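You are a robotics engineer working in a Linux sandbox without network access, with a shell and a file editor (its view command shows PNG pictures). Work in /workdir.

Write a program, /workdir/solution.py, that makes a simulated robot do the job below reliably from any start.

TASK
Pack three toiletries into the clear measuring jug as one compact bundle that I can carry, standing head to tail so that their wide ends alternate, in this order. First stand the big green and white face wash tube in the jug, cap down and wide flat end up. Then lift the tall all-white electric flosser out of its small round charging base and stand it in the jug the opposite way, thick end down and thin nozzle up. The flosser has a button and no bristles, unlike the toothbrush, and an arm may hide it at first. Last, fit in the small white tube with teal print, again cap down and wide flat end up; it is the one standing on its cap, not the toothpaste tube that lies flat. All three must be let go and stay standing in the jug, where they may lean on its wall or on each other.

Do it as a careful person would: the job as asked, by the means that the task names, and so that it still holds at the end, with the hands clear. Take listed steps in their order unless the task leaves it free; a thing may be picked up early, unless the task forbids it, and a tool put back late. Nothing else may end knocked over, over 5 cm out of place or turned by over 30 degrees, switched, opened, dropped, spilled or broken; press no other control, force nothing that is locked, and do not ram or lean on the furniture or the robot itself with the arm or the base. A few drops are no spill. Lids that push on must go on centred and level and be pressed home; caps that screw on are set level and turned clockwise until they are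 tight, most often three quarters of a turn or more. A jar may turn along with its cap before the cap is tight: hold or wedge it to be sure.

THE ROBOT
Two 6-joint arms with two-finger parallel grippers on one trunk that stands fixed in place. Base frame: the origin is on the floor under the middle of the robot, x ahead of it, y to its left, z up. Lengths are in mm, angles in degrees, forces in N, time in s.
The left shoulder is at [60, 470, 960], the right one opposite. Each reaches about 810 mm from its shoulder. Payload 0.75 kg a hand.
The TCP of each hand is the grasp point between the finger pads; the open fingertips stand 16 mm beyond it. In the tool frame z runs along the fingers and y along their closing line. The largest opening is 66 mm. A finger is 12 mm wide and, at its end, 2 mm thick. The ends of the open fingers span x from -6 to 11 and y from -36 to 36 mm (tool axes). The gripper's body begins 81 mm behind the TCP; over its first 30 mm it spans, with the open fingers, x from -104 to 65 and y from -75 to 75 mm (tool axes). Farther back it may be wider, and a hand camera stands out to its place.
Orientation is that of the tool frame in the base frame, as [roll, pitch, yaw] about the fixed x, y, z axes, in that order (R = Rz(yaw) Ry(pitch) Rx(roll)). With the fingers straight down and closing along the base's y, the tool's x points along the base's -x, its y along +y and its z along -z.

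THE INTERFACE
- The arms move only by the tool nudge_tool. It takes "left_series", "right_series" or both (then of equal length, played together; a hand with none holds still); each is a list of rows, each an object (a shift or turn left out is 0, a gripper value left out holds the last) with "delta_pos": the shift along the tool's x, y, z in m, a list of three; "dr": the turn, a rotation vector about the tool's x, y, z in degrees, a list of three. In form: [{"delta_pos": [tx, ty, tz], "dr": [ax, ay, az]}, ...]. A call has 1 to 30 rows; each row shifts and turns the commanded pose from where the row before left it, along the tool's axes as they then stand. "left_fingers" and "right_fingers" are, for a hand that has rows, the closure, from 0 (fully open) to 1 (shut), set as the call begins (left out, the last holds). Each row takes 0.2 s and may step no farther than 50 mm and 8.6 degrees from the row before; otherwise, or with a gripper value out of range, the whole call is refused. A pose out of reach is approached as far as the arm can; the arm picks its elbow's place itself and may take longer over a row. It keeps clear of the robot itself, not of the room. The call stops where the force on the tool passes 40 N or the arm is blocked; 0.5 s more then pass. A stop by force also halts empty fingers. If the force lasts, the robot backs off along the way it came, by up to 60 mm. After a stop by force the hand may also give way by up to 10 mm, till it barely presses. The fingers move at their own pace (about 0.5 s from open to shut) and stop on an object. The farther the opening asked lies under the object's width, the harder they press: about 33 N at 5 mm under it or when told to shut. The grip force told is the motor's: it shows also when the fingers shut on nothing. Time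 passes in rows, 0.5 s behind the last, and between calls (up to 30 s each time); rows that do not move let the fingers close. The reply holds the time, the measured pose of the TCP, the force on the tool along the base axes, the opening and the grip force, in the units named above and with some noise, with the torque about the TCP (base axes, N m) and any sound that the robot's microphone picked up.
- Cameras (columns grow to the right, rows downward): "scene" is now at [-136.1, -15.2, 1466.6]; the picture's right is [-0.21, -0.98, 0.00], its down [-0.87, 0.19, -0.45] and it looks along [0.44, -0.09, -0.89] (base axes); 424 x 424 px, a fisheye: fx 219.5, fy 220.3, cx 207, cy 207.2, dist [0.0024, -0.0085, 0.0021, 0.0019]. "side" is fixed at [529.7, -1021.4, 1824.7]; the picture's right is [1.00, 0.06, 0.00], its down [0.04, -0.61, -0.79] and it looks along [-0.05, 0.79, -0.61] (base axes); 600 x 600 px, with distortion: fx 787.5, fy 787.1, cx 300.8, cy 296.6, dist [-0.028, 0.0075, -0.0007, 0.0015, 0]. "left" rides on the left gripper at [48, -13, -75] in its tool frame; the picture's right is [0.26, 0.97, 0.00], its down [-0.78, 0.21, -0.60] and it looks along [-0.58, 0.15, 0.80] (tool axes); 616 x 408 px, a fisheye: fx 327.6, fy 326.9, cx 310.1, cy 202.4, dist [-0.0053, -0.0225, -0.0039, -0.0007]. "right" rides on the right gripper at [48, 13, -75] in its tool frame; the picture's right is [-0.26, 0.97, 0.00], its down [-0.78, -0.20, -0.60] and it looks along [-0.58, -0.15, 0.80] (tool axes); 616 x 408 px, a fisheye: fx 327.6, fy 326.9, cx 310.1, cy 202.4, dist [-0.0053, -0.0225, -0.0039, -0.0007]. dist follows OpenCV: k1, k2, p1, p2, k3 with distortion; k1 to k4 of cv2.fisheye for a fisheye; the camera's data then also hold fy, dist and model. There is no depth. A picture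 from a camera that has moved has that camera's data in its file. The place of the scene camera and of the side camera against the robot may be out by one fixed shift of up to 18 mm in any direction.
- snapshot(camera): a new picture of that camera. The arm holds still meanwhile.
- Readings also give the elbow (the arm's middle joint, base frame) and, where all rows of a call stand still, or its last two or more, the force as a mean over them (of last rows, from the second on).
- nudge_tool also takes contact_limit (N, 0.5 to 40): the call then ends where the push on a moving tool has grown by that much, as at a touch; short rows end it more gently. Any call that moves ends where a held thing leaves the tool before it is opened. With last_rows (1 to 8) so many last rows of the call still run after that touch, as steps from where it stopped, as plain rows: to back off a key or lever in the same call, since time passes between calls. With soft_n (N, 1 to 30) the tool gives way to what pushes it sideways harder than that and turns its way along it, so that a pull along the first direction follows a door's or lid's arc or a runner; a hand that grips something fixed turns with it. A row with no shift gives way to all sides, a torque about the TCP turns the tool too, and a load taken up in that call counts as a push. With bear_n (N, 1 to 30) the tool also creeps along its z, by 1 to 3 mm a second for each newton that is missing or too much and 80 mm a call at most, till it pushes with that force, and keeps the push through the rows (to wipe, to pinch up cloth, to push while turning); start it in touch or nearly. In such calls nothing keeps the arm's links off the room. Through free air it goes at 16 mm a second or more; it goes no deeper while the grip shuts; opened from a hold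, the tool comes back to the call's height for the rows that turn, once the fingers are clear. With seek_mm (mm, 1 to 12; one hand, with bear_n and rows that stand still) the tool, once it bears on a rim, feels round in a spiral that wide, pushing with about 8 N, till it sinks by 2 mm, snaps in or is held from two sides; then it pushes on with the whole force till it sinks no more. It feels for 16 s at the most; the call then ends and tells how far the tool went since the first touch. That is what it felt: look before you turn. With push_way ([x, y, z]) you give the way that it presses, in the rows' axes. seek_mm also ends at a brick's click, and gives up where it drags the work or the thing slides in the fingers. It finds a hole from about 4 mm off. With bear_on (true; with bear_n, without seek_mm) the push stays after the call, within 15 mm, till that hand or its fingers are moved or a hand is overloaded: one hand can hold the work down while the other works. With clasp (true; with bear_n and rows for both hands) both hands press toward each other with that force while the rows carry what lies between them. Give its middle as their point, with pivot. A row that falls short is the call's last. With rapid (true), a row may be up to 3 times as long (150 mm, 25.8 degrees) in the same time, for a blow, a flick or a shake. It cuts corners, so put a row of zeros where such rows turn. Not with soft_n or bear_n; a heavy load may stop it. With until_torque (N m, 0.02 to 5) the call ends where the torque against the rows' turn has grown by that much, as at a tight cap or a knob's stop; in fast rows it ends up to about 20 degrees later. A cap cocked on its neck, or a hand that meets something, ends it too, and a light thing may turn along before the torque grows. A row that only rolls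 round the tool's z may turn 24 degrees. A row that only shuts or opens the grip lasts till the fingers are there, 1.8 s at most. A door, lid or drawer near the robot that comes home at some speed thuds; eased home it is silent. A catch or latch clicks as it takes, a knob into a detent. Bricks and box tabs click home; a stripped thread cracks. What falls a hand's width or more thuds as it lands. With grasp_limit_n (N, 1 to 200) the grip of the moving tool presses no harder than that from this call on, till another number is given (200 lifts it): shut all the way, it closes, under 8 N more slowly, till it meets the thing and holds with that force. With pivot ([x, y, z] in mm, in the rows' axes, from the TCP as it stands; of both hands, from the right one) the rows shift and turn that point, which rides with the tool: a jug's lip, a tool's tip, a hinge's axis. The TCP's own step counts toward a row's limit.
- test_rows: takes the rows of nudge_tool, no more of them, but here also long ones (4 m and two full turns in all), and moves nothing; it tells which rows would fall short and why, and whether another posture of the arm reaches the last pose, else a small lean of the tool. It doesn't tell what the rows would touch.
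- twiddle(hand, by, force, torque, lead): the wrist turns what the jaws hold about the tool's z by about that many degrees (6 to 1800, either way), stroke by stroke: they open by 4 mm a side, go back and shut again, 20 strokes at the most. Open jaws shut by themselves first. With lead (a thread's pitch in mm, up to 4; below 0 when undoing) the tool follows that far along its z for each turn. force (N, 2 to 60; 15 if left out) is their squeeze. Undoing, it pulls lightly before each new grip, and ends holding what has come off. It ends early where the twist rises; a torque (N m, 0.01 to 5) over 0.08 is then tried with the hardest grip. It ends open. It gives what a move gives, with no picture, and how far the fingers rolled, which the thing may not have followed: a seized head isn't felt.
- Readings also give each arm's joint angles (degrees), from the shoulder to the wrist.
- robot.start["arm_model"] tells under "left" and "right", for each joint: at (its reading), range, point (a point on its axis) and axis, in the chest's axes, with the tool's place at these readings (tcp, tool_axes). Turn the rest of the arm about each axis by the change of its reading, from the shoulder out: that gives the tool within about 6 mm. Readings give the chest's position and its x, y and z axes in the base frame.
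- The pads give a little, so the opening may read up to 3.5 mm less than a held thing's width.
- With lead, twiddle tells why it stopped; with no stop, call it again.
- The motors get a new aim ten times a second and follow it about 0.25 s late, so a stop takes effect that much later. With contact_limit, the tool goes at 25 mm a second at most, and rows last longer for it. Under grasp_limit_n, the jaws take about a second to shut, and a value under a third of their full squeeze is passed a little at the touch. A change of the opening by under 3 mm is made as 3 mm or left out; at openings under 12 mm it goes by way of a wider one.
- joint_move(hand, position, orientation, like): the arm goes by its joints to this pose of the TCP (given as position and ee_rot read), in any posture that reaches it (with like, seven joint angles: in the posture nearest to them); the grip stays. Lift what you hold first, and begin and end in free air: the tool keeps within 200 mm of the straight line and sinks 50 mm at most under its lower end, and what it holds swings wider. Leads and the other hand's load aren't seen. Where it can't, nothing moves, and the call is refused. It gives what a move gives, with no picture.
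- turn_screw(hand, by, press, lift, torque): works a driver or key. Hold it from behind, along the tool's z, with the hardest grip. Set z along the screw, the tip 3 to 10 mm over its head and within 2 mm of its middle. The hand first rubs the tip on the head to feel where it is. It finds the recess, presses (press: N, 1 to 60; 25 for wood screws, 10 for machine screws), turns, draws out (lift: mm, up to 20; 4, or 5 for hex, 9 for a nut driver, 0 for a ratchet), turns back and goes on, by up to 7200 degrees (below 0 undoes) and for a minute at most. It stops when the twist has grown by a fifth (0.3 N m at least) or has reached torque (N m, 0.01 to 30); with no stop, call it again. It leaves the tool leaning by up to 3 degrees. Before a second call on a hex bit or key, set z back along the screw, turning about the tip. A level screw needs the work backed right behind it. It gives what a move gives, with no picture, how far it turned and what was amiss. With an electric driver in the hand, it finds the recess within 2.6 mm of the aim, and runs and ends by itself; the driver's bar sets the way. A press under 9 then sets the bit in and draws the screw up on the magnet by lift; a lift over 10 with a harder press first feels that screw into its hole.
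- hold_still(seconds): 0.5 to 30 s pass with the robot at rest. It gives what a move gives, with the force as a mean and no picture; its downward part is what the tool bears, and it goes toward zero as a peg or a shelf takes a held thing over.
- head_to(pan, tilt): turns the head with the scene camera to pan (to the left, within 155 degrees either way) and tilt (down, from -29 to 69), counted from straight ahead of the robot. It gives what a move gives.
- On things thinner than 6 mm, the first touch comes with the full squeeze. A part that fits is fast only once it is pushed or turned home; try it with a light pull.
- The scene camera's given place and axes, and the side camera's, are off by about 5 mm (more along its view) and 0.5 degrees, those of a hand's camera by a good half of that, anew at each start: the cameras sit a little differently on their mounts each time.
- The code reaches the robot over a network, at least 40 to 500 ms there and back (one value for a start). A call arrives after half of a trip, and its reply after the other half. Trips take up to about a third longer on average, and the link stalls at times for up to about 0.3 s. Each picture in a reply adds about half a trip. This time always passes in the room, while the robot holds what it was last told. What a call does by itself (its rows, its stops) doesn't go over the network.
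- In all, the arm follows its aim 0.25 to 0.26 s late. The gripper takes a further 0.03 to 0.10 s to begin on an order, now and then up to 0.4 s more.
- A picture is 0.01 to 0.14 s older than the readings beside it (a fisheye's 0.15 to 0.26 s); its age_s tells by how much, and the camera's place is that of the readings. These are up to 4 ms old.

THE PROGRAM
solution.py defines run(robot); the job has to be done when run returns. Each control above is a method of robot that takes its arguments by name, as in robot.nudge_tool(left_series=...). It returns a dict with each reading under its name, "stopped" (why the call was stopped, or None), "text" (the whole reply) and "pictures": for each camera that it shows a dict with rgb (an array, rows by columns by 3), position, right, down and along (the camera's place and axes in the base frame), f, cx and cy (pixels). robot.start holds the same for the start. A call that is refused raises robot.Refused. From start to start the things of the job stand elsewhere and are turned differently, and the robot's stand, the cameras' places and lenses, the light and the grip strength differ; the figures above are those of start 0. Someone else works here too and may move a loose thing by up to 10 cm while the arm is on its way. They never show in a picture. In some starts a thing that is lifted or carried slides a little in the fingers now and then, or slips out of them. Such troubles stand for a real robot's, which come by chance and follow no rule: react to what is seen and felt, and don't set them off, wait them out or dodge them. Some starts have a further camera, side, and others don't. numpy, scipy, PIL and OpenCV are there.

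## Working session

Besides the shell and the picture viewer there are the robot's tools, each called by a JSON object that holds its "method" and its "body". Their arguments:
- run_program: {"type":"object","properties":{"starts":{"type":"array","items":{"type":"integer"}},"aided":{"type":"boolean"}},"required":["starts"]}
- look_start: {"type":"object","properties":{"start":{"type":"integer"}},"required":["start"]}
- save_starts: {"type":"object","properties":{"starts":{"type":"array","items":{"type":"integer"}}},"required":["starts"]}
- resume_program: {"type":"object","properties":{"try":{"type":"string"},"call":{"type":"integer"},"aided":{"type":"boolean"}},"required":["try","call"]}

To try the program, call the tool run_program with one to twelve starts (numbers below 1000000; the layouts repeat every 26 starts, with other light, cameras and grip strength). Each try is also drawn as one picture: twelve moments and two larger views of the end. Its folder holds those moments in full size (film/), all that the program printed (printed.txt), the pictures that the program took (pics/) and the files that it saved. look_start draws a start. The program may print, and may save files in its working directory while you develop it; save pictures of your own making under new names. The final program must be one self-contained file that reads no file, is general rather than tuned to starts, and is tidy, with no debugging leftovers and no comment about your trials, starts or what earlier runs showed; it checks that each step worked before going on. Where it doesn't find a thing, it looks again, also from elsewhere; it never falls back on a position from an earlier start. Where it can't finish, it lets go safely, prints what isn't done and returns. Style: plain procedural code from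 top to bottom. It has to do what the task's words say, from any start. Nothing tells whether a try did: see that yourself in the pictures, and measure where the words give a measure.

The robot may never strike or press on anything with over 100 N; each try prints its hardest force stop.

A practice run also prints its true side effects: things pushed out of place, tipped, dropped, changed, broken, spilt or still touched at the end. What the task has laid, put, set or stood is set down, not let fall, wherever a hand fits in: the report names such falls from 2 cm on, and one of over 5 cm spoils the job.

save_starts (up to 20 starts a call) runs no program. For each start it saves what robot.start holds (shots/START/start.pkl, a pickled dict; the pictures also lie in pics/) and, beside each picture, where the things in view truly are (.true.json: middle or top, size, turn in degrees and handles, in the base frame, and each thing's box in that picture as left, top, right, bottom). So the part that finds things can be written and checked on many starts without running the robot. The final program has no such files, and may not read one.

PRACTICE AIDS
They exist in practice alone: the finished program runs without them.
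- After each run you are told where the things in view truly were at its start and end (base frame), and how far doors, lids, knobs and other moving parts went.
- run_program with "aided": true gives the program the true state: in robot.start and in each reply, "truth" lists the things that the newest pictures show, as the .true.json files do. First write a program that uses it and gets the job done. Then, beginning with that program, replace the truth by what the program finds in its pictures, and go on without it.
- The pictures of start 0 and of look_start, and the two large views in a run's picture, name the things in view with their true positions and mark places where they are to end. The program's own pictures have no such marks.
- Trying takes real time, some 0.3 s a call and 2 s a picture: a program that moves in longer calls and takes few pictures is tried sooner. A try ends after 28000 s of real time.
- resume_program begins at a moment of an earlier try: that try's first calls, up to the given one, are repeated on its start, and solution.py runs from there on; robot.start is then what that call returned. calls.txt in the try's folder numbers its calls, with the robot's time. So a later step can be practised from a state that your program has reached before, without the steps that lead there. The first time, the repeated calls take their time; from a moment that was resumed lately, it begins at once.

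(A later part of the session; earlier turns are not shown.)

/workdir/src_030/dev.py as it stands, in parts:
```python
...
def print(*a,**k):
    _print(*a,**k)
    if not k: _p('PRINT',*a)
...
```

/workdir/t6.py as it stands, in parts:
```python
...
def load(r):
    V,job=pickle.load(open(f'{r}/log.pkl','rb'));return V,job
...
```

{"method": "run_program", "body": {"starts": [61,62,63,64,65,66,67,68,69,70,71,72]}}

```text
start 61: the program ran to its end; ended at 505 s after 192 calls; force stops 0; side effects: none; picture: runs/030_start61/film.png
truly, at the start (base frame, mm): face wash tube middle [380.0, 130.0, 970.0], turned -90.0 degrees; jug top [478.0, 36.0, 904.0], turned 87.0 degrees; power flosser middle [778.0, 416.0, 1036.0], turned -78.0 degrees; muscle gel tube middle [341.0, -190.0, 956.0], turned -37.0 degrees; measuring jug middle [479.0, 51.0, 972.0], turned 87.0 degrees; hairbrush middle [444.0, 272.0, 930.0], turned -7.0 degrees; white face cloth middle [479.0, 291.0, 907.0], its own corners [[336.0, 198.0, 905.0], [340.0, 202.0, 910.0], [639.0, 236.0, 908.0], [636.0, 239.0, 903.0]], 50% lying open; box clasp middle [602.0, 48.0, 944.0], turned to -0.0 degrees (shut 0.0, open 80.0)
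truly, at the end (base frame, mm): face wash tube middle [502.0, 27.0, 974.0], turned -73.0 degrees; jug top [478.0, 36.0, 904.0], turned 87.0 degrees; power flosser middle [464.0, 60.0, 1023.0], turned -133.0 degrees; muscle gel tube middle [460.0, 17.0, 960.0], turned 43.0 degrees; hairbrush middle [444.0, 272.0, 930.0], turned -7.0 degrees; white face cloth middle [479.0, 291.0, 907.0], its own corners [[336.0, 198.0, 905.0], [340.0, 202.0, 910.0], [639.0, 236.0, 908.0], [636.0, 239.0, 903.0]], 50% lying open; flosser button middle [453.0, 70.0, 1026.0], slid to -0.0 (shut 0.0, open 2.0)
truly, parts that move: box clasp turns from 0 (shut) to 80 (open) degrees: -0 at the start, -0 to -0 on the way, -0 at the end; top vanity drawer slides from 0 (shut) to 380 (open) mm: 0 at the start, 0 to 0 on the way, 0 at the end; mirror light knob turns from 0 (shut) to 90 (open) degrees: 0 at the start, 0 to 0 on the way, 0 at the end; lighted mirror head turns from -10 (shut) to 32 (open) degrees: 29.6 at the start, 29.6 to 29.6 on the way, 29.6 at the end; flosser button slides from 0 (shut) to 2 (open) mm: -0 at the start, -0 to -0 on the way, -0 at the end; soap pump slides from 0 (shut) to 12 (open) mm: -0 at the start, -0 to -0 on the way, -0 at the end; corner tap lever turns from 0 (shut) to 24 (open) degrees: -0 at the start, -0 to -0 on the way, -0 at the end; white mirror head turns from -15 (shut) to 35 (open) degrees: 17.1 at the start, 17.1 to 17.1 on the way, 17.1 at the end
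Setback with the flosser: it has slid in the fingers
All three stand in the jug.

start 62: the program ran to its end; ended at 802 s after 266 calls; force stops 0; side effects: none; picture: runs/030_start62/film.png
truly, at the start (base frame, mm): face wash tube middle [346.0, 0.0, 970.0], turned -46.0 degrees; jug top [441.0, -191.0, 904.0], turned -78.0 degrees; power flosser middle [728.0, 266.0, 1036.0], turned -78.0 degrees; muscle gel tube middle [346.0, -331.0, 956.0], turned -173.0 degrees; measuring jug middle [444.0, -205.0, 972.0], turned -78.0 degrees; box clasp middle [552.0, -102.0, 944.0], turned to -0.0 degrees (shut 0.0, open 80.0); bandage box middle [578.0, -270.0, 951.0], turned -90.0 degrees; wrapped bandage middle [583.0, -269.0, 944.0], its own corners [[541.0, -254.0, 902.0], [541.0, -284.0, 902.0], [612.0, -284.0, 996.0], [612.0, -254.0, 996.0]], 68% lying open; wrapped bandage middle [589.0, -271.0, 949.0], its own corners [[552.0, -256.0, 902.0], [552.0, -286.0, 902.0], [615.0, -286.0, 1004.0], [615.0, -256.0, 1004.0]], 60% lying open; wrapped bandage middle [595.0, -269.0, 954.0], its own corners [[564.0, -254.0, 902.0], [564.0, -284.0, 902.0], [617.0, -284.0, 1010.0], [617.0, -254.0, 1010.0]], 49% lying open; wrapped bandage middle [599.0, -271.0, 957.0], its own corners [[572.0, -256.0, 902.0], [572.0, -286.0, 902.0], [618.0, -286.0, 1014.0], [618.0, -256.0, 1014.0]], 45% lying open; wrapped bandage middle [602.0, -269.0, 958.0], its own corners [[579.0, -254.0, 902.0], [579.0, -284.0, 902.0], [619.0, -284.0, 1017.0], [619.0, -254.0, 1017.0]], 42% lying open; tub lid middle [657.0, -154.0, 1038.0], turned -72.0 degrees; body butter tub middle [657.0, -154.0, 1012.0], turned -72.0 degrees; jewelry box lid middle [634.0, -101.0, 973.0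], turned to -0.0 degrees (shut 0.0, open 92.0); hairbrush middle [394.0, 122.0, 930.0], turned -7.0 degrees
truly, at the end (base frame, mm): face wash tube middle [446.0, -212.0, 974.0], turned -127.0 degrees; jug top [441.0, -191.0, 904.0], turned -78.0 degrees; power flosser middle [460.0, -170.0, 1023.0], turned -113.0 degrees; muscle gel tube middle [415.0, -187.0, 960.0], turned -22.0 degrees; flosser button middle [446.0, -164.0, 1026.0], slid to -0.0 (shut 0.0, open 2.0); measuring jug middle [444.0, -205.0, 972.0], turned -78.0 degrees; bandage box middle [578.0, -270.0, 951.0], turned -90.0 degrees; wrapped bandage middle [583.0, -269.0, 944.0], its own corners [[541.0, -254.0, 902.0], [541.0, -284.0, 902.0], [612.0, -284.0, 996.0], [612.0, -254.0, 996.0]], 68% lying open; wrapped bandage middle [589.0, -271.0, 949.0], its own corners [[552.0, -256.0, 902.0], [552.0, -286.0, 902.0], [615.0, -286.0, 1004.0], [615.0, -256.0, 1004.0]], 60% lying open; wrapped bandage middle [595.0, -269.0, 954.0], its own corners [[564.0, -254.0, 902.0], [564.0, -284.0, 902.0], [617.0, -284.0, 1010.0], [617.0, -254.0, 1010.0]], 49% lying open; white face cloth middle [429.0, 141.0, 907.0], its own corners [[286.0, 48.0, 905.0], [290.0, 52.0, 910.0], [589.0, 86.0, 908.0], [586.0, 89.0, 903.0]], 50% lying open; hairbrush middle [394.0, 122.0, 930.0], turned -7.0 degrees
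truly, parts that move: box clasp turns from 0 (shut) to 80 (open) degrees: -0 at the start, -0 to -0 on the way, -0 at the end; jewelry box lid turns from 0 (shut) to 92 (open) degrees: -0 at the start, -0 to -0 on the way, -0 at the end; corner tap lever turns from 0 (shut) to 24 (open) degrees: -0 at the start, -0 to -0 on the way, -0 at the end; monday lid turns from 0 (shut) to 110 (open) degrees: -0 at the start, -0 to -0 on the way, -0 at the end; sunday lid turns from 0 (shut) to 110 (open) degrees: -0 at the start, -0 to -0 on the way, -0 at the end; tuesday lid turns from 0 (shut) to 110 (open) degrees: -0 at the start, -0 to -0 on the way, -0 at the end; top vanity drawer slides from 0 (shut) to 380 (open) mm: 0 at the start, 0 to 0 on the way, 0 at the end; mirror light knob turns from 0 (shut) to 90 (open) degrees: 0 at the start, 0 to 0 on the way, 0 at the end
Setback with the face wash: it has slipped out of the fingers
Setback with the flosser: it has slid in the fingers
Setback with the small tube: it has slid in the fingers
All three stand in the jug.

start 63: the program ran to its end; ended at 318 s after 133 calls; force stops 0; side effects: none; picture: runs/030_start63/film.png
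truly, at the start (base frame, mm): face wash tube middle [341.0, 101.0, 970.0], turned -164.0 degrees; jug top [428.0, -49.0, 904.0], turned -80.0 degrees; power flosser middle [728.0, 366.0, 1036.0], turned -78.0 degrees; muscle gel tube middle [298.0, -61.0, 956.0], turned -146.0 degrees; hairbrush middle [394.0, 222.0, 930.0], turned -7.0 degrees; white face cloth middle [429.0, 241.0, 907.0], its own corners [[286.0, 148.0, 905.0], [290.0, 152.0, 910.0], [589.0, 186.0, 908.0], [586.0, 189.0, 903.0]], 50% lying open; measuring jug middle [430.0, -63.0, 972.0], turned -80.0 degrees; mirror light knob middle [631.0, 242.0, 955.0], turned to 0.0 degrees (shut 0.0, open 90.0); lighted mirror head middle [677.0, 229.0, 1282.0], turned to 29.6 degrees (shut -10.0, open 32.0); box clasp middle [552.0, -2.0, 944.0], turned to -0.0 degrees (shut 0.0, open 80.0); main tap lever middle [701.0, -534.0, 1010.0], turned to -0.0 degrees (shut 0.0, open 24.0); tall pad jar lid middle [734.0, -440.0, 1081.0], turned -90.0 degrees; lighted make-up mirror middle [677.0, 229.0, 1096.0], turned -95.0 degrees
truly, at the end (base frame, mm): face wash tube middle [451.0, -43.0, 974.0], turned 131.0 degrees; jug top [428.0, -49.0, 904.0], turned -80.0 degrees; power flosser middle [405.0, -32.0, 1023.0], turned -110.0 degrees; muscle gel tube middle [426.0, -76.0, 960.0], turned -111.0 degrees; white face cloth middle [429.0, 241.0, 907.0], its own corners [[286.0, 148.0, 905.0], [290.0, 152.0, 910.0], [589.0, 186.0, 908.0], [586.0, 189.0, 903.0]], 50% lying open; hairbrush middle [394.0, 222.0, 930.0], turned -7.0 degrees
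truly, parts that move: mirror light knob turns from 0 (shut) to 90 (open) degrees: 0 at the start, 0 to 0 on the way, 0 at the end; lighted mirror head turns from -10 (shut) to 32 (open) degrees: 29.6 at the start, 29.6 to 29.6 on the way, 29.6 at the end; box clasp turns from 0 (shut) to 80 (open) degrees: -0 at the start, -0 to -0 on the way, -0 at the end; main tap lever turns from 0 (shut) to 24 (open) degrees: -0 at the start, -0 to -0 on the way, -0 at the end; top vanity drawer slides from 0 (shut) to 380 (open) mm: 0 at the start, 0 to 0 on the way, 0 at the end; jewelry box lid turns from 0 (shut) to 92 (open) degrees: -0 at the start, -0 to -0 on the way, -0 at the end; flosser button slides from 0 (shut) to 2 (open) mm: -0 at the start, -0 to -0 on the way, -0 at the end; soap pump slides from 0 (shut) to 12 (open) mm: -0 at the start, -0 to -0 on the way, -0 at the end
All three stand in the jug.

start 64: the program ran to its end; ended at 332 s after 136 calls; force stops 0; side effects: none; picture: runs/030_start64/film.png
truly, at the start (base frame, mm): face wash tube middle [366.0, -24.0, 970.0], turned -154.0 degrees; jug top [317.0, -152.0, 904.0], turned -98.0 degrees; power flosser middle [728.0, 266.0, 1036.0], turned -78.0 degrees; muscle gel tube middle [421.0, -303.0, 956.0], turned 38.0 degrees; measuring jug middle [315.0, -167.0, 972.0], turned -98.0 degrees; hairbrush middle [394.0, 122.0, 930.0], turned -7.0 degrees; white face cloth middle [429.0, 140.0, 907.0], its own corners [[286.0, 48.0, 905.0], [290.0, 52.0, 910.0], [589.0, 86.0, 908.0], [586.0, 89.0, 903.0]], 50% lying open; box clasp middle [552.0, -102.0, 944.0], turned to -0.0 degrees (shut 0.0, open 80.0); bandage box middle [578.0, -270.0, 951.0], turned -90.0 degrees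; tub lid middle [657.0, -154.0, 1038.0], turned -72.0 degrees; wrapped bandage middle [583.0, -269.0, 944.0], its own corners [[541.0, -254.0, 902.0], [541.0, -284.0, 902.0], [612.0, -284.0, 996.0], [612.0, -254.0, 996.0]], 68% lying open; jewelry box lid middle [634.0, -101.0, 973.0], turned to -0.0 degrees (shut 0.0, open 92.0); wrapped bandage middle [589.0, -271.0, 949.0], its own corners [[552.0, -256.0, 902.0], [552.0, -286.0, 902.0], [615.0, -286.0, 1004.0], [615.0, -256.0, 1004.0]], 60% lying open; wrapped bandage middle [595.0, -269.0, 954.0], its own corners [[564.0, -254.0, 902.0], [564.0, -284.0, 902.0], [617.0, -284.0, 1010.0], [617.0, -254.0, 1010.0]], 49% lying open; wrapped bandage middle [599.0, -271.0, 957.0], its own corners [[572.0, -256.0, 902.0], [572.0, -286.0, 902.0], [618.0, -286.0, 1014.0], [618.0, -256.0, 1014.0]], 45% lying open; mirror light knob middle [631.0, 142.0, 955.0], turned to 0.0 degrees (shut 0.0, open 90.0)
truly, at the end (base frame, mm): face wash tube middle [330.0, -132.0, 974.0], turned 178.0 degrees; jug top [317.0, -152.0, 904.0], turned -98.0 degrees; power flosser middle [288.0, -158.0, 1023.0], turned -145.0 degrees; muscle gel tube middle [333.0, -165.0, 960.0], turned 123.0 degrees; flosser button middle [280.0, -147.0, 1026.0], slid to -0.0 (shut 0.0, open 2.0); measuring jug middle [315.0, -167.0, 972.0], turned -98.0 degrees; bandage box middle [578.0, -270.0, 951.0], turned -90.0 degrees; wrapped bandage middle [583.0, -269.0, 944.0], its own corners [[541.0, -254.0, 902.0], [541.0, -284.0, 902.0], [612.0, -284.0, 996.0], [612.0, -254.0, 996.0]], 68% lying open; wrapped bandage middle [589.0, -271.0, 949.0], its own corners [[552.0, -256.0, 902.0], [552.0, -286.0, 902.0], [615.0, -286.0, 1004.0], [615.0, -256.0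, 1004.0]], 60% lying open; wrapped bandage middle [595.0, -269.0, 954.0], its own corners [[564.0, -254.0, 902.0], [564.0, -284.0, 902.0], [617.0, -284.0, 1010.0], [617.0, -254.0, 1010.0]], 49% lying open; wrapped bandage middle [599.0, -271.0, 957.0], its own corners [[572.0, -256.0, 902.0], [572.0, -286.0, 902.0], [618.0, -286.0, 1014.0], [618.0, -256.0, 1014.0]], 45% lying open; wrapped bandage middle [601.0, -269.0, 958.0], its own corners [[579.0, -254.0, 902.0], [579.0, -284.0, 902.0], [619.0, -284.0, 1017.0], [619.0, -254.0, 1017.0]], 42% lying open; white face cloth middle [429.0, 140.0, 907.0], its own corners [[286.0, 48.0, 905.0], [290.0, 52.0, 910.0], [589.0, 86.0, 908.0], [586.0, 89.0, 903.0]], 50% lying open; hairbrush middle [394.0, 122.0, 930.0], turned -7.0 degrees
truly, parts that move: box clasp turns from 0 (shut) to 80 (open) degrees: -0 at the start, -0 to -0 on the way, -0 at the end; jewelry box lid turns from 0 (shut) to 92 (open) degrees: -0 at the start, -0 to -0 on the way, -0 at the end; mirror light knob turns from 0 (shut) to 90 (open) degrees: 0 at the start, 0 to 0 on the way, 0 at the end; lighted mirror head turns from -10 (shut) to 32 (open) degrees: 29.6 at the start, 29.6 to 29.6 on the way, 29.6 at the end; top vanity drawer slides from 0 (shut) to 380 (open) mm: 0 at the start, 0 to 0 on the way, 0 at the end; soap pump slides from 0 (shut) to 12 (open) mm: -0 at the start, -0 to -0 on the way, -0 at the end; corner tap lever turns from 0 (shut) to 24 (open) degrees: -0 at the start, -0 to -0 on the way, -0 at the end; flosser button slides from 0 (shut) to 2 (open) mm: -0 at the start, -0 to -0 on the way, -0 at the end
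All three stand in the jug.

start 65: the program ran to its end; ended at 365 s after 131 calls; force stops 0; side effects: none; picture: runs/030_start65/film.png
truly, at the start (base frame, mm): face wash tube middle [361.0, 103.0, 970.0], turned 89.0 degrees; jug top [410.0, -40.0, 904.0], turned 0.0 degrees; power flosser middle [728.0, 366.0, 1036.0], turned -78.0 degrees; muscle gel tube middle [338.0, -154.0, 956.0], turned -97.0 degrees; hairbrush middle [394.0, 222.0, 930.0], turned -7.0 degrees; white face cloth middle [429.0, 241.0, 907.0], its own corners [[286.0, 148.0, 905.0], [290.0, 152.0, 910.0], [589.0, 186.0, 908.0], [586.0, 189.0, 903.0]], 50% lying open; measuring jug middle [425.0, -40.0, 972.0], turned 0.0 degrees; box clasp middle [552.0, -2.0, 944.0], turned to -0.0 degrees (shut 0.0, open 80.0); mirror light knob middle [631.0, 242.0, 955.0], turned to 0.0 degrees (shut 0.0, open 90.0); lighted mirror head middle [677.0, 229.0, 1282.0], turned to 29.6 degrees (shut -10.0, open 32.0); main tap lever middle [701.0, -534.0, 1010.0], turned to -0.0 degrees (shut 0.0, open 24.0); lighted make-up mirror middle [677.0, 229.0, 1096.0], turned -95.0 degrees; jewelry box lid middle [634.0, -1.0, 973.0], turned to -0.0 degrees (shut 0.0, open 92.0); tall pad jar lid middle [734.0, -440.0, 1081.0], turned -90.0 degrees
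truly, at the end (base frame, mm): face wash tube middle [399.0, -62.0, 974.0], turned 109.0 degrees; jug top [410.0, -41.0, 904.0], turned 2.0 degrees; power flosser middle [407.0, -13.0, 1023.0], turned -139.0 degrees; muscle gel tube middle [439.0, -42.0, 960.0], turned -112.0 degrees; white face cloth middle [429.0, 241.0, 907.0], its own corners [[286.0, 148.0, 905.0], [290.0, 152.0, 910.0], [589.0, 186.0, 908.0], [586.0, 189.0, 903.0]], 50% lying open; hairbrush middle [394.0, 222.0, 930.0], turned -7.0 degrees
truly, parts that move: box clasp turns from 0 (shut) to 80 (open) degrees: -0 at the start, -0 to -0 on the way, -0 at the end; mirror light knob turns from 0 (shut) to 90 (open) degrees: 0 at the start, 0 to 0 on the way, 0 at the end; lighted mirror head turns from -10 (shut) to 32 (open) degrees: 29.6 at the start, 29.6 to 29.6 on the way, 29.6 at the end; main tap lever turns from 0 (shut) to 24 (open) degrees: -0 at the start, -0 to -0 on the way, -0 at the end; jewelry box lid turns from 0 (shut) to 92 (open) degrees: -0 at the start, -0 to -0 on the way, -0 at the end; top vanity drawer slides from 0 (shut) to 380 (open) mm: 0 at the start, 0 to 0 on the way, 0 at the end; flosser button slides from 0 (shut) to 2 (open) mm: -0 at the start, -0 to -0 on the way, -0 at the end; soap pump slides from 0 (shut) to 12 (open) mm: -0 at the start, -0 to -0 on the way, -0 at the end
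All three stand in the jug.

start 66: the program ran to its end; ended at 330 s after 135 calls; force stops 0; side effects: none; picture: runs/030_start66/film.png
truly, at the start (base frame, mm): face wash tube middle [418.0, 77.0, 970.0], turned 161.0 degrees; jug top [452.0, -54.0, 904.0], turned 11.0 degrees; power flosser middle [778.0, 366.0, 1036.0], turned -78.0 degrees; muscle gel tube middle [474.0, -235.0, 956.0], turned 97.0 degrees; measuring jug middle [466.0, -51.0, 972.0], turned 11.0 degrees; hairbrush middle [444.0, 222.0, 930.0], turned -7.0 degrees; white face cloth middle [479.0, 240.0, 907.0], its own corners [[336.0, 148.0, 905.0], [340.0, 152.0, 910.0], [639.0, 186.0, 908.0], [636.0, 189.0, 903.0]], 50% lying open; box clasp middle [602.0, -2.0, 944.0], turned to -0.0 degrees (shut 0.0, open 80.0); bandage box middle [628.0, -170.0, 951.0], turned -90.0 degrees; wrapped bandage middle [633.0, -169.0, 944.0], its own corners [[591.0, -154.0, 902.0], [591.0, -184.0, 902.0], [662.0, -184.0, 996.0], [662.0, -154.0, 996.0]], 68% lying open; wrapped bandage middle [639.0, -171.0, 949.0], its own corners [[602.0, -156.0, 902.0], [602.0, -186.0, 902.0], [665.0, -186.0, 1004.0], [665.0, -156.0, 1004.0]], 60% lying open; wrapped bandage middle [645.0, -169.0, 954.0], its own corners [[614.0, -154.0, 902.0], [614.0, -184.0, 902.0], [667.0, -184.0, 1010.0], [667.0, -154.0, 1010.0]], 49% lying open; wrapped bandage middle [649.0, -171.0, 957.0], its own corners [[622.0, -156.0, 902.0], [622.0, -186.0, 902.0], [668.0, -186.0, 1014.0], [668.0, -156.0, 1014.0]], 45% lying open
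truly, at the end (base frame, mm): face wash tube middle [471.0, -68.0, 974.0], turned 124.0 degrees; jug top [451.0, -57.0, 904.0], turned 14.0 degrees; power flosser middle [443.0, -29.0, 1023.0], turned -135.0 degrees; muscle gel tube middle [431.0, -71.0, 960.0], turned 29.0 degrees; white face cloth middle [479.0, 240.0, 907.0], its own corners [[336.0, 148.0, 905.0], [340.0, 152.0, 910.0], [639.0, 186.0, 908.0], [636.0, 189.0, 903.0]], 50% lying open; hairbrush middle [444.0, 222.0, 930.0], turned -7.0 degrees
truly, parts that move: box clasp turns from 0 (shut) to 80 (open) degrees: -0 at the start, -0 to -0 on the way, -0 at the end; top vanity drawer slides from 0 (shut) to 380 (open) mm: 0 at the start, 0 to 0 on the way, 0 at the end; mirror light knob turns from 0 (shut) to 90 (open) degrees: 0 at the start, 0 to 0 on the way, 0 at the end; lighted mirror head turns from -10 (shut) to 32 (open) degrees: 29.6 at the start, 29.6 to 29.6 on the way, 29.6 at the end; flosser button slides from 0 (shut) to 2 (open) mm: -0 at the start, -0 to -0 on the way, -0 at the end; soap pump slides from 0 (shut) to 12 (open) mm: -0 at the start, -0 to -0 on the way, -0 at the end; corner tap lever turns from 0 (shut) to 24 (open) degrees: -0 at the start, -0 to -0 on the way, -0 at the end; white mirror head turns from -15 (shut) to 35 (open) degrees: 17.1 at the start, 17.1 to 17.1 on the way, 17.1 at the end
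All three stand in the jug.

start 67: the program ran to its end; ended at 353 s after 131 calls; force stops 0; side effects: none; picture: runs/030_start67/film.png
truly, at the start (base frame, mm): face wash tube middle [360.0, 26.0, 970.0], turned 179.0 degrees; jug top [415.0, -113.0, 904.0], turned -178.0 degrees; power flosser middle [728.0, 316.0, 1036.0], turned -78.0 degrees; muscle gel tube middle [389.0, -312.0, 956.0], turned 128.0 degrees; measuring jug middle [400.0, -114.0, 972.0], turned -178.0 degrees; hairbrush middle [394.0, 172.0, 930.0], turned -7.0 degrees; white face cloth middle [429.0, 190.0, 907.0], its own corners [[286.0, 98.0, 905.0], [290.0, 102.0, 910.0], [589.0, 136.0, 908.0], [586.0, 139.0, 903.0]], 50% lying open; box clasp middle [552.0, -52.0, 944.0], turned to -0.0 degrees (shut 0.0, open 80.0); bandage box middle [578.0, -220.0, 951.0], turned -90.0 degrees; wrapped bandage middle [583.0, -219.0, 944.0], its own corners [[541.0, -204.0, 902.0], [541.0, -234.0, 902.0], [612.0, -234.0, 996.0], [612.0, -204.0, 996.0]], 68% lying open; wrapped bandage middle [589.0, -221.0, 949.0], its own corners [[552.0, -206.0, 902.0], [552.0, -236.0, 902.0], [615.0, -236.0, 1004.0], [615.0, -206.0, 1004.0]], 60% lying open; wrapped bandage middle [595.0, -219.0, 954.0], its own corners [[564.0, -204.0, 902.0], [564.0, -234.0, 902.0], [617.0, -234.0, 1010.0], [617.0, -204.0, 1010.0]], 49% lying open; wrapped bandage middle [599.0, -221.0, 957.0], its own corners [[572.0, -206.0, 902.0], [572.0, -236.0, 902.0], [618.0, -236.0, 1014.0], [618.0, -206.0, 1014.0]], 45% lying open; tub lid middle [657.0, -104.0, 1038.0], turned -72.0 degrees; mirror light knob middle [631.0, 192.0, 955.0], turned to 0.0 degrees (shut 0.0, open 90.0); body butter tub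 middle [657.0, -104.0, 1012.0], turned -72.0 degrees
truly, at the end (base frame, mm): face wash tube middle [407.0, -134.0, 974.0], turned -163.0 degrees; jug top [415.0, -114.0, 904.0], turned -179.0 degrees; power flosser middle [442.0, -100.0, 1023.0], turned -135.0 degrees; muscle gel tube middle [402.0, -95.0, 960.0], turned 48.0 degrees; white face cloth middle [429.0, 190.0, 907.0], its own corners [[286.0, 98.0, 905.0], [290.0, 102.0, 910.0], [589.0, 136.0, 908.0], [586.0, 139.0, 903.0]], 50% lying open; hairbrush middle [394.0, 172.0, 930.0], turned -7.0 degrees; measuring jug middle [400.0, -114.0, 972.0], turned -179.0 degrees; flosser button middle [432.0, -90.0, 1026.0], slid to -0.0 (shut 0.0, open 2.0)
truly, parts that move: box clasp turns from 0 (shut) to 80 (open) degrees: -0 at the start, -0 to -0 on the way, -0 at the end; mirror light knob turns from 0 (shut) to 90 (open) degrees: 0 at the start, 0 to 0 on the way, 0 at the end; jewelry box lid turns from 0 (shut) to 92 (open) degrees: -0 at the start, -0 to -0 on the way, -0 at the end; lighted mirror head turns from -10 (shut) to 32 (open) degrees: 29.6 at the start, 29.6 to 29.6 on the way, 29.6 at the end; top vanity drawer slides from 0 (shut) to 380 (open) mm: 0 at the start, 0 to 0 on the way, 0 at the end; flosser button slides from 0 (shut) to 2 (open) mm: -0 at the start, -0 to -0 on the way, -0 at the end; soap pump slides from 0 (shut) to 12 (open) mm: -0 at the start, -0 to -0 on the way, -0 at the end; corner tap lever turns from 0 (shut) to 24 (open) degrees: -0 at the start, -0 to -0 on the way, -0 at the end
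All three stand in the jug.

start 68: the program ran to its end; ended at 503 s after 165 calls; force stops 0; side effects: none; picture: runs/030_start68/film.png
truly, at the start (base frame, mm): face wash tube middle [336.0, -54.0, 970.0], turned 121.0 degrees; jug top [455.0, -85.0, 904.0], turned 79.0 degrees; power flosser middle [728.0, 266.0, 1036.0], turned -78.0 degrees; muscle gel tube middle [301.0, -127.0, 956.0], turned -112.0 degrees; measuring jug middle [458.0, -71.0, 972.0], turned 79.0 degrees; hairbrush middle [394.0, 122.0, 930.0], turned -7.0 degrees; white face cloth middle [429.0, 141.0, 907.0], its own corners [[286.0, 48.0, 905.0], [290.0, 52.0, 910.0], [589.0, 86.0, 908.0], [586.0, 89.0, 903.0]], 50% lying open; box clasp middle [552.0, -102.0, 944.0], turned to -0.0 degrees (shut 0.0, open 80.0); tub lid middle [657.0, -154.0, 1038.0], turned -72.0 degrees; bandage box middle [578.0, -270.0, 951.0], turned -90.0 degrees; jewelry box lid middle [634.0, -101.0, 973.0], turned to -0.0 degrees (shut 0.0, open 92.0); wrapped bandage middle [583.0, -269.0, 944.0], its own corners [[541.0, -254.0, 902.0], [541.0, -284.0, 902.0], [612.0, -284.0, 996.0], [612.0, -254.0, 996.0]], 68% lying open; wrapped bandage middle [589.0, -271.0, 949.0], its own corners [[552.0, -256.0, 902.0], [552.0, -286.0, 902.0], [615.0, -286.0, 1004.0], [615.0, -256.0, 1004.0]], 60% lying open; wrapped bandage middle [595.0, -269.0, 954.0], its own corners [[564.0, -254.0, 902.0], [564.0, -284.0, 902.0], [617.0, -284.0, 1010.0], [617.0, -254.0, 1010.0]], 49% lying open; body butter tub middle [657.0, -154.0, 1012.0], turned -72.0 degrees; wrapped bandage middle [599.0, -271.0, 957.0], its own corners [[572.0, -256.0, 902.0], [572.0, -286.0, 902.0], [618.0, -286.0, 1014.0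], [618.0, -256.0, 1014.0]], 45% lying open
truly, at the end (base frame, mm): face wash tube middle [442.0, -109.0, 974.0], turned 19.0 degrees; jug top [452.0, -85.0, 904.0], turned 77.0 degrees; power flosser middle [481.0, -75.0, 1023.0], turned -142.0 degrees; muscle gel tube middle [439.0, -68.0, 960.0], turned -134.0 degrees; bandage box middle [578.0, -270.0, 951.0], turned -90.0 degrees; wrapped bandage middle [583.0, -269.0, 944.0], its own corners [[541.0, -254.0, 902.0], [541.0, -284.0, 902.0], [612.0, -284.0, 996.0], [612.0, -254.0, 996.0]], 68% lying open; white face cloth middle [429.0, 141.0, 907.0], its own corners [[286.0, 48.0, 905.0], [290.0, 52.0, 910.0], [589.0, 86.0, 908.0], [586.0, 89.0, 903.0]], 50% lying open; hairbrush middle [394.0, 122.0, 930.0], turned -7.0 degrees; white mirror head middle [708.0, -308.0, 1197.0], turned to 17.1 degrees (shut -15.0, open 35.0)
truly, parts that move: box clasp turns from 0 (shut) to 80 (open) degrees: -0 at the start, -0 to -0 on the way, -0 at the end; jewelry box lid turns from 0 (shut) to 92 (open) degrees: -0 at the start, -0 to -0 on the way, -0 at the end; mirror light knob turns from 0 (shut) to 90 (open) degrees: 0 at the start, 0 to 0 on the way, 0 at the end; lighted mirror head turns from -10 (shut) to 32 (open) degrees: 29.6 at the start, 29.6 to 29.6 on the way, 29.6 at the end; top vanity drawer slides from 0 (shut) to 380 (open) mm: 0 at the start, 0 to 0 on the way, 0 at the end; white mirror head turns from -15 (shut) to 35 (open) degrees: 17.1 at the start, 17.1 to 17.1 on the way, 17.1 at the end; flosser button slides from 0 (shut) to 2 (open) mm: -0 at the start, -0 to -0 on the way, -0 at the end; soap pump slides from 0 (shut) to 12 (open) mm: -0 at the start, -0 to -0 on the way, -0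 at the end
Setback with the small tube: it has slipped out of the fingers
All three stand in the jug.

start 69: the program ran to its end; ended at 339 s after 137 calls; force stops 1, the hardest at 40 N; side effects: none; picture: runs/030_start69/film.png
truly, at the start (base frame, mm): face wash tube middle [407.0, 22.0, 970.0], turned -155.0 degrees; jug top [474.0, -99.0, 904.0], turned -15.0 degrees; power flosser middle [778.0, 316.0, 1036.0], turned -78.0 degrees; muscle gel tube middle [468.0, -319.0, 956.0], turned 34.0 degrees; measuring jug middle [488.0, -103.0, 972.0], turned -15.0 degrees; white face cloth middle [479.0, 190.0, 907.0], its own corners [[336.0, 98.0, 905.0], [340.0, 102.0, 910.0], [639.0, 136.0, 908.0], [636.0, 139.0, 903.0]], 50% lying open; hairbrush middle [444.0, 172.0, 930.0], turned -7.0 degrees; box clasp middle [602.0, -52.0, 944.0], turned to -0.0 degrees (shut 0.0, open 80.0); bandage box middle [628.0, -220.0, 951.0], turned -90.0 degrees; wrapped bandage middle [633.0, -219.0, 944.0], its own corners [[591.0, -204.0, 902.0], [591.0, -234.0, 902.0], [662.0, -234.0, 996.0], [662.0, -204.0, 996.0]], 68% lying open; wrapped bandage middle [639.0, -221.0, 949.0], its own corners [[602.0, -206.0, 902.0], [602.0, -236.0, 902.0], [665.0, -236.0, 1004.0], [665.0, -206.0, 1004.0]], 60% lying open
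truly, at the end (base frame, mm): face wash tube middle [452.0, -91.0, 974.0], turned -124.0 degrees; jug top [474.0, -101.0, 904.0], turned -14.0 degrees; power flosser middle [493.0, -80.0, 1023.0], turned -116.0 degrees; muscle gel tube middle [477.0, -122.0, 960.0], turned 26.0 degrees; white face cloth middle [479.0, 190.0, 907.0], its own corners [[336.0, 98.0, 905.0], [340.0, 102.0, 910.0], [639.0, 136.0, 908.0], [636.0, 139.0, 903.0]], 50% lying open; hairbrush middle [444.0, 172.0, 930.0], turned -7.0 degrees
truly, parts that move: box clasp turns from 0 (shut) to 80 (open) degrees: -0 at the start, -0 to -0 on the way, -0 at the end; top vanity drawer slides from 0 (shut) to 380 (open) mm: 0 at the start, 0 to 0 on the way, 0 at the end; mirror light knob turns from 0 (shut) to 90 (open) degrees: 0 at the start, 0 to 0 on the way, 0 at the end; lighted mirror head turns from -10 (shut) to 32 (open) degrees: 29.6 at the start, 29.6 to 29.6 on the way, 29.6 at the end; flosser button slides from 0 (shut) to 2 (open) mm: -0 at the start, -0 to -0 on the way, -0 at the end; soap pump slides from 0 (shut) to 12 (open) mm: -0 at the start, -0 to -0 on the way, -0 at the end; corner tap lever turns from 0 (shut) to 24 (open) degrees: -0 at the start, -0 to -0 on the way, -0 at the end; white mirror head turns from -15 (shut) to 35 (open) degrees: 17.1 at the start, 17.1 to 17.1 on the way, 17.1 at the end
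All three stand in the jug.

start 70: the program ran to its end; ended at 334 s after 132 calls; force stops 0; side effects: none; picture: runs/030_start70/film.png
truly, at the start (base frame, mm): face wash tube middle [399.0, 111.0, 970.0], turned -14.0 degrees; jug top [454.0, -67.0, 904.0], turned -158.0 degrees; power flosser middle [778.0, 366.0, 1036.0], turned -78.0 degrees; muscle gel tube middle [401.0, -212.0, 956.0], turned -155.0 degrees; measuring jug middle [440.0, -72.0, 972.0], turned -158.0 degrees; hairbrush middle [444.0, 222.0, 930.0], turned -7.0 degrees; white face cloth middle [479.0, 240.0, 907.0], its own corners [[336.0, 148.0, 905.0], [340.0, 152.0, 910.0], [639.0, 186.0, 908.0], [636.0, 189.0, 903.0]], 50% lying open; box clasp middle [602.0, -2.0, 944.0], turned to -0.0 degrees (shut 0.0, open 80.0); bandage box middle [628.0, -170.0, 951.0], turned -90.0 degrees; wrapped bandage middle [633.0, -169.0, 944.0], its own corners [[591.0, -154.0, 902.0], [591.0, -184.0, 902.0], [662.0, -184.0, 996.0], [662.0, -154.0, 996.0]], 68% lying open; mirror light knob middle [681.0, 242.0, 955.0], turned to 0.0 degrees (shut 0.0, open 90.0); wrapped bandage middle [639.0, -171.0, 949.0], its own corners [[602.0, -156.0, 902.0], [602.0, -186.0, 902.0], [665.0, -186.0, 1004.0], [665.0, -156.0, 1004.0]], 60% lying open; wrapped bandage middle [645.0, -169.0, 954.0], its own corners [[614.0, -154.0, 902.0], [614.0, -184.0, 902.0], [667.0, -184.0, 1010.0], [667.0, -154.0, 1010.0]], 49% lying open; wrapped bandage middle [649.0, -171.0, 957.0], its own corners [[622.0, -156.0, 902.0], [622.0, -186.0, 902.0], [668.0, -186.0, 1014.0], [668.0, -156.0, 1014.0]], 45% lying open; lighted mirror head middle [727.0, 229.0, 1282.0], turned to 29.6 degrees (shut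 -10.0, open 32.0); tub lid middle [707.0, -54.0, 1038.0], turned -72.0 degrees
truly, at the end (base frame, mm): face wash tube middle [472.0, -77.0, 974.0], turned -52.0 degrees; jug top [450.0, -64.0, 904.0], turned -161.0 degrees; power flosser middle [447.0, -36.0, 1023.0], turned -146.0 degrees; muscle gel tube middle [429.0, -82.0, 960.0], turned -155.0 degrees; white face cloth middle [479.0, 240.0, 907.0], its own corners [[336.0, 148.0, 905.0], [340.0, 152.0, 910.0], [639.0, 186.0, 908.0], [636.0, 189.0, 903.0]], 50% lying open; hairbrush middle [444.0, 222.0, 930.0], turned -7.0 degrees
truly, parts that move: box clasp turns from 0 (shut) to 80 (open) degrees: -0 at the start, -0 to -0 on the way, -0 at the end; mirror light knob turns from 0 (shut) to 90 (open) degrees: 0 at the start, 0 to 0 on the way, 0 at the end; lighted mirror head turns from -10 (shut) to 32 (open) degrees: 29.6 at the start, 29.6 to 29.6 on the way, 29.6 at the end; top vanity drawer slides from 0 (shut) to 380 (open) mm: 0 at the start, 0 to 0 on the way, 0 at the end; flosser button slides from 0 (shut) to 2 (open) mm: -0 at the start, -0 to -0 on the way, -0 at the end; soap pump slides from 0 (shut) to 12 (open) mm: -0 at the start, -0 to -0 on the way, -0 at the end; corner tap lever turns from 0 (shut) to 24 (open) degrees: -0 at the start, -0 to -0 on the way, -0 at the end; white mirror head turns from -15 (shut) to 35 (open) degrees: 17.1 at the start, 17.1 to 17.1 on the way, 17.1 at the end
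All three stand in the jug.

start 71: the program ran to its end; ended at 346 s after 135 calls; force stops 0; side effects: none; picture: runs/030_start71/film.png
truly, at the start (base frame, mm): face wash tube middle [367.0, -29.0, 970.0], turned 175.0 degrees; jug top [410.0, -140.0, 904.0], turned 0.0 degrees; power flosser middle [728.0, 266.0, 1036.0], turned -78.0 degrees; muscle gel tube middle [448.0, -263.0, 956.0], turned 28.0 degrees; measuring jug middle [425.0, -140.0, 972.0], turned 0.0 degrees; box clasp middle [552.0, -102.0, 944.0], turned to -0.0 degrees (shut 0.0, open 80.0); hairbrush middle [394.0, 122.0, 930.0], turned -7.0 degrees; bandage box middle [578.0, -270.0, 951.0], turned -90.0 degrees; wrapped bandage middle [583.0, -269.0, 944.0], its own corners [[541.0, -254.0, 902.0], [541.0, -284.0, 902.0], [612.0, -284.0, 996.0], [612.0, -254.0, 996.0]], 68% lying open; white face cloth middle [429.0, 140.0, 907.0], its own corners [[286.0, 48.0, 905.0], [290.0, 52.0, 910.0], [589.0, 86.0, 908.0], [586.0, 89.0, 903.0]], 50% lying open; wrapped bandage middle [589.0, -271.0, 949.0], its own corners [[552.0, -256.0, 902.0], [552.0, -286.0, 902.0], [615.0, -286.0, 1004.0], [615.0, -256.0, 1004.0]], 60% lying open; wrapped bandage middle [595.0, -269.0, 954.0], its own corners [[564.0, -254.0, 902.0], [564.0, -284.0, 902.0], [617.0, -284.0, 1010.0], [617.0, -254.0, 1010.0]], 49% lying open; tub lid middle [657.0, -154.0, 1038.0], turned -72.0 degrees; wrapped bandage middle [599.0, -271.0, 957.0], its own corners [[572.0, -256.0, 902.0], [572.0, -286.0, 902.0], [618.0, -286.0, 1014.0], [618.0, -256.0, 1014.0]], 45% lying open; wrapped bandage middle [601.0, -269.0, 958.0], its own corners [[579.0, -254.0, 902.0], [579.0, -284.0, 902.0], [619.0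, -284.0, 1017.0], [619.0, -254.0, 1017.0]], 42% lying open; corner tap lever middle [701.0, 488.0, 1010.0], turned to -0.0 degrees (shut 0.0, open 24.0)
truly, at the end (base frame, mm): face wash tube middle [388.0, -144.0, 974.0], turned -105.0 degrees; jug top [410.0, -140.0, 904.0], turned 0.0 degrees; power flosser middle [423.0, -112.0, 1023.0], turned -137.0 degrees; muscle gel tube middle [429.0, -156.0, 960.0], turned 42.0 degrees; measuring jug middle [425.0, -140.0, 972.0], turned 0.0 degrees; flosser button middle [413.0, -102.0, 1026.0], slid to -0.0 (shut 0.0, open 2.0); bandage box middle [578.0, -270.0, 951.0], turned -90.0 degrees; wrapped bandage middle [583.0, -269.0, 944.0], its own corners [[541.0, -254.0, 902.0], [541.0, -284.0, 902.0], [612.0, -284.0, 996.0], [612.0, -254.0, 996.0]], 68% lying open; wrapped bandage middle [589.0, -271.0, 949.0], its own corners [[552.0, -256.0, 902.0], [552.0, -286.0, 902.0], [615.0, -286.0, 1004.0], [615.0, -256.0, 1004.0]], 60% lying open; wrapped bandage middle [595.0, -269.0, 954.0], its own corners [[564.0, -254.0, 902.0], [564.0, -284.0, 902.0], [617.0, -284.0, 1010.0], [617.0, -254.0, 1010.0]], 49% lying open; white face cloth middle [429.0, 140.0, 907.0], its own corners [[286.0, 48.0, 905.0], [290.0, 52.0, 910.0], [589.0, 86.0, 908.0], [586.0, 89.0, 903.0]], 50% lying open; wrapped bandage middle [599.0, -271.0, 957.0], its own corners [[572.0, -256.0, 902.0], [572.0, -286.0, 902.0], [618.0, -286.0, 1014.0], [618.0, -256.0, 1014.0]], 45% lying open; wrapped bandage middle [601.0, -269.0, 958.0], its own corners [[579.0, -254.0, 902.0], [579.0, -284.0, 902.0], [619.0, -284.0, 1017.0], [619.0, -254.0, 1017.0]], 42% lying open; hairbrush middle [394.0, 122.0, 930.0], turned -7.0 degrees
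truly, parts that move: box clasp turns from 0 (shut) to 80 (open) degrees: -0 at the start, -0 to -0 on the way, -0 at the end; corner tap lever turns from 0 (shut) to 24 (open) degrees: -0 at the start, -0 to -0 on the way, -0 at the end; monday lid turns from 0 (shut) to 110 (open) degrees: -0 at the start, -0 to -0 on the way, -0 at the end; sunday lid turns from 0 (shut) to 110 (open) degrees: -0 at the start, -0 to -0 on the way, -0 at the end; tuesday lid turns from 0 (shut) to 110 (open) degrees: -0 at the start, -0 to -0 on the way, -0 at the end; wednesday lid turns from 0 (shut) to 110 (open) degrees: -0 at the start, -0 to -0 on the way, -0 at the end; top vanity drawer slides from 0 (shut) to 380 (open) mm: 0 at the start, 0 to 0 on the way, 0 at the end; jewelry box lid turns from 0 (shut) to 92 (open) degrees: -0 at the start, -0 to -0 on the way, -0 at the end
All three stand in the jug.

start 72: the program ran to its end; ended at 333 s after 136 calls; force stops 0; side effects: none; picture: runs/030_start72/film.png
truly, at the start (base frame, mm): face wash tube middle [423.0, 18.0, 970.0], turned -176.0 degrees; jug top [487.0, -105.0, 904.0], turned -109.0 degrees; power flosser middle [778.0, 316.0, 1036.0], turned -78.0 degrees; muscle gel tube middle [327.0, -261.0, 956.0], turned -153.0 degrees; measuring jug middle [482.0, -119.0, 972.0], turned -109.0 degrees; hairbrush middle [444.0, 172.0, 930.0], turned -7.0 degrees; white face cloth middle [479.0, 190.0, 907.0], its own corners [[336.0, 98.0, 905.0], [340.0, 102.0, 910.0], [639.0, 136.0, 908.0], [636.0, 139.0, 903.0]], 50% lying open; box clasp middle [602.0, -52.0, 944.0], turned to -0.0 degrees (shut 0.0, open 80.0); bandage box middle [628.0, -220.0, 951.0], turned -90.0 degrees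; wrapped bandage middle [633.0, -219.0, 944.0], its own corners [[591.0, -204.0, 902.0], [591.0, -234.0, 902.0], [662.0, -234.0, 996.0], [662.0, -204.0, 996.0]], 68% lying open; wrapped bandage middle [639.0, -221.0, 949.0], its own corners [[602.0, -206.0, 902.0], [602.0, -236.0, 902.0], [665.0, -236.0, 1004.0], [665.0, -206.0, 1004.0]], 60% lying open; wrapped bandage middle [645.0, -219.0, 954.0], its own corners [[614.0, -204.0, 902.0], [614.0, -234.0, 902.0], [667.0, -234.0, 1010.0], [667.0, -204.0, 1010.0]], 49% lying open
truly, at the end (base frame, mm): face wash tube middle [473.0, -123.0, 974.0], turned -174.0 degrees; jug top [483.0, -104.0, 904.0], turned -111.0 degrees; power flosser middle [510.0, -97.0, 1023.0], turned -131.0 degrees; muscle gel tube middle [473.0, -80.0, 960.0], turned -134.0 degrees; white face cloth middle [479.0, 190.0, 907.0], its own corners [[336.0, 98.0, 905.0], [340.0, 102.0, 910.0], [639.0, 136.0, 908.0], [636.0, 139.0, 903.0]], 50% lying open; hairbrush middle [444.0, 172.0, 930.0], turned -7.0 degrees; measuring jug middle [477.0, -118.0, 972.0], turned -111.0 degrees
truly, parts that move: box clasp turns from 0 (shut) to 80 (open) degrees: -0 at the start, -0 to -0 on the way, -0 at the end; top vanity drawer slides from 0 (shut) to 380 (open) mm: 0 at the start, 0 to 0 on the way, 0 at the end; mirror light knob turns from 0 (shut) to 90 (open) degrees: 0 at the start, 0 to 0 on the way, 0 at the end; lighted mirror head turns from -10 (shut) to 32 (open) degrees: 29.6 at the start, 29.6 to 29.6 on the way, 29.6 at the end; flosser button slides from 0 (shut) to 2 (open) mm: -0 at the start, -0 to -0 on the way, -0 at the end; soap pump slides from 0 (shut) to 12 (open) mm: -0 at the start, -0 to -0 on the way, -0 at the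 end; corner tap lever turns from 0 (shut) to 24 (open) degrees: -0 at the start, -0 to -0 on the way, -0 at the end; white mirror head turns from -15 (shut) to 35 (open) degrees: 17.1 at the start, 17.1 to 17.1 on the way, 17.1 at the end
All three stand in the jug.
```

```bash
cd /workdir && cp solution.py solution_030.py; ls runs/030_start61/pics | tail -6; ls runs/030_start61/film; python3 - <<'E'
import glob,json,cv2,numpy as np
from PIL import Image
J={61:(478,36),62:(441,-191),63:(428,-49),64:(317,-152),65:(410,-41),66:(451,-57),67:(415,-114),68:(452,-85),69:(474,-101),70:(450,-64),71:(410,-140),72:(483,-104)}
tiles=[]
for s,(x,y) in J.items():
    P=sorted(p for p in glob.glob(f'runs/030_start{s}/pics/*.png'))
    p=P[-2];im=np.array(Image.open(p).convert('RGB'))
    try:
        c=json.load(open(p[:-4]+'.json'));d=np.array([x,y,1000.])-c['position'];v=np.array([c['right'],c['down'],c['along']])@d
        a=np.arctan2(np.hypot(*v[:2]),v[2]);u=v[:2]/np.hypot(*v[:2])*a*c['f']+[c['cx'],c['cy']]
    except Exception as e: print(e);u=(308,204)
    t=cv2.getRectSubPix(im,(230,280),(float(u[0]),float(u[1])))[::-1,::-1]
    t=cv2.resize(t,None,fx=1.35,fy=1.35,interpolation=cv2.INTER_CUBIC);cv2.putText(t,str(s),(4,22),0,0.7,(255,0,0),2);tiles.append(t)
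Image.fromarray(np.vstack([np.hstack(tiles[i:i+4]) for i in(0,4,8)])).save('v/end030.png')
E
```

```text
216_left.json
216_left.png
222_left.json
222_left.png
226_right.json
226_right.png
00_0s.png
01_25s.png
02_58s.png
03_105s.png
04_124s.png
05_162s.png
06_198s.png
07_247s.png
08_302s.png
09_360s.png
10_443s.png
11_505s.png
```

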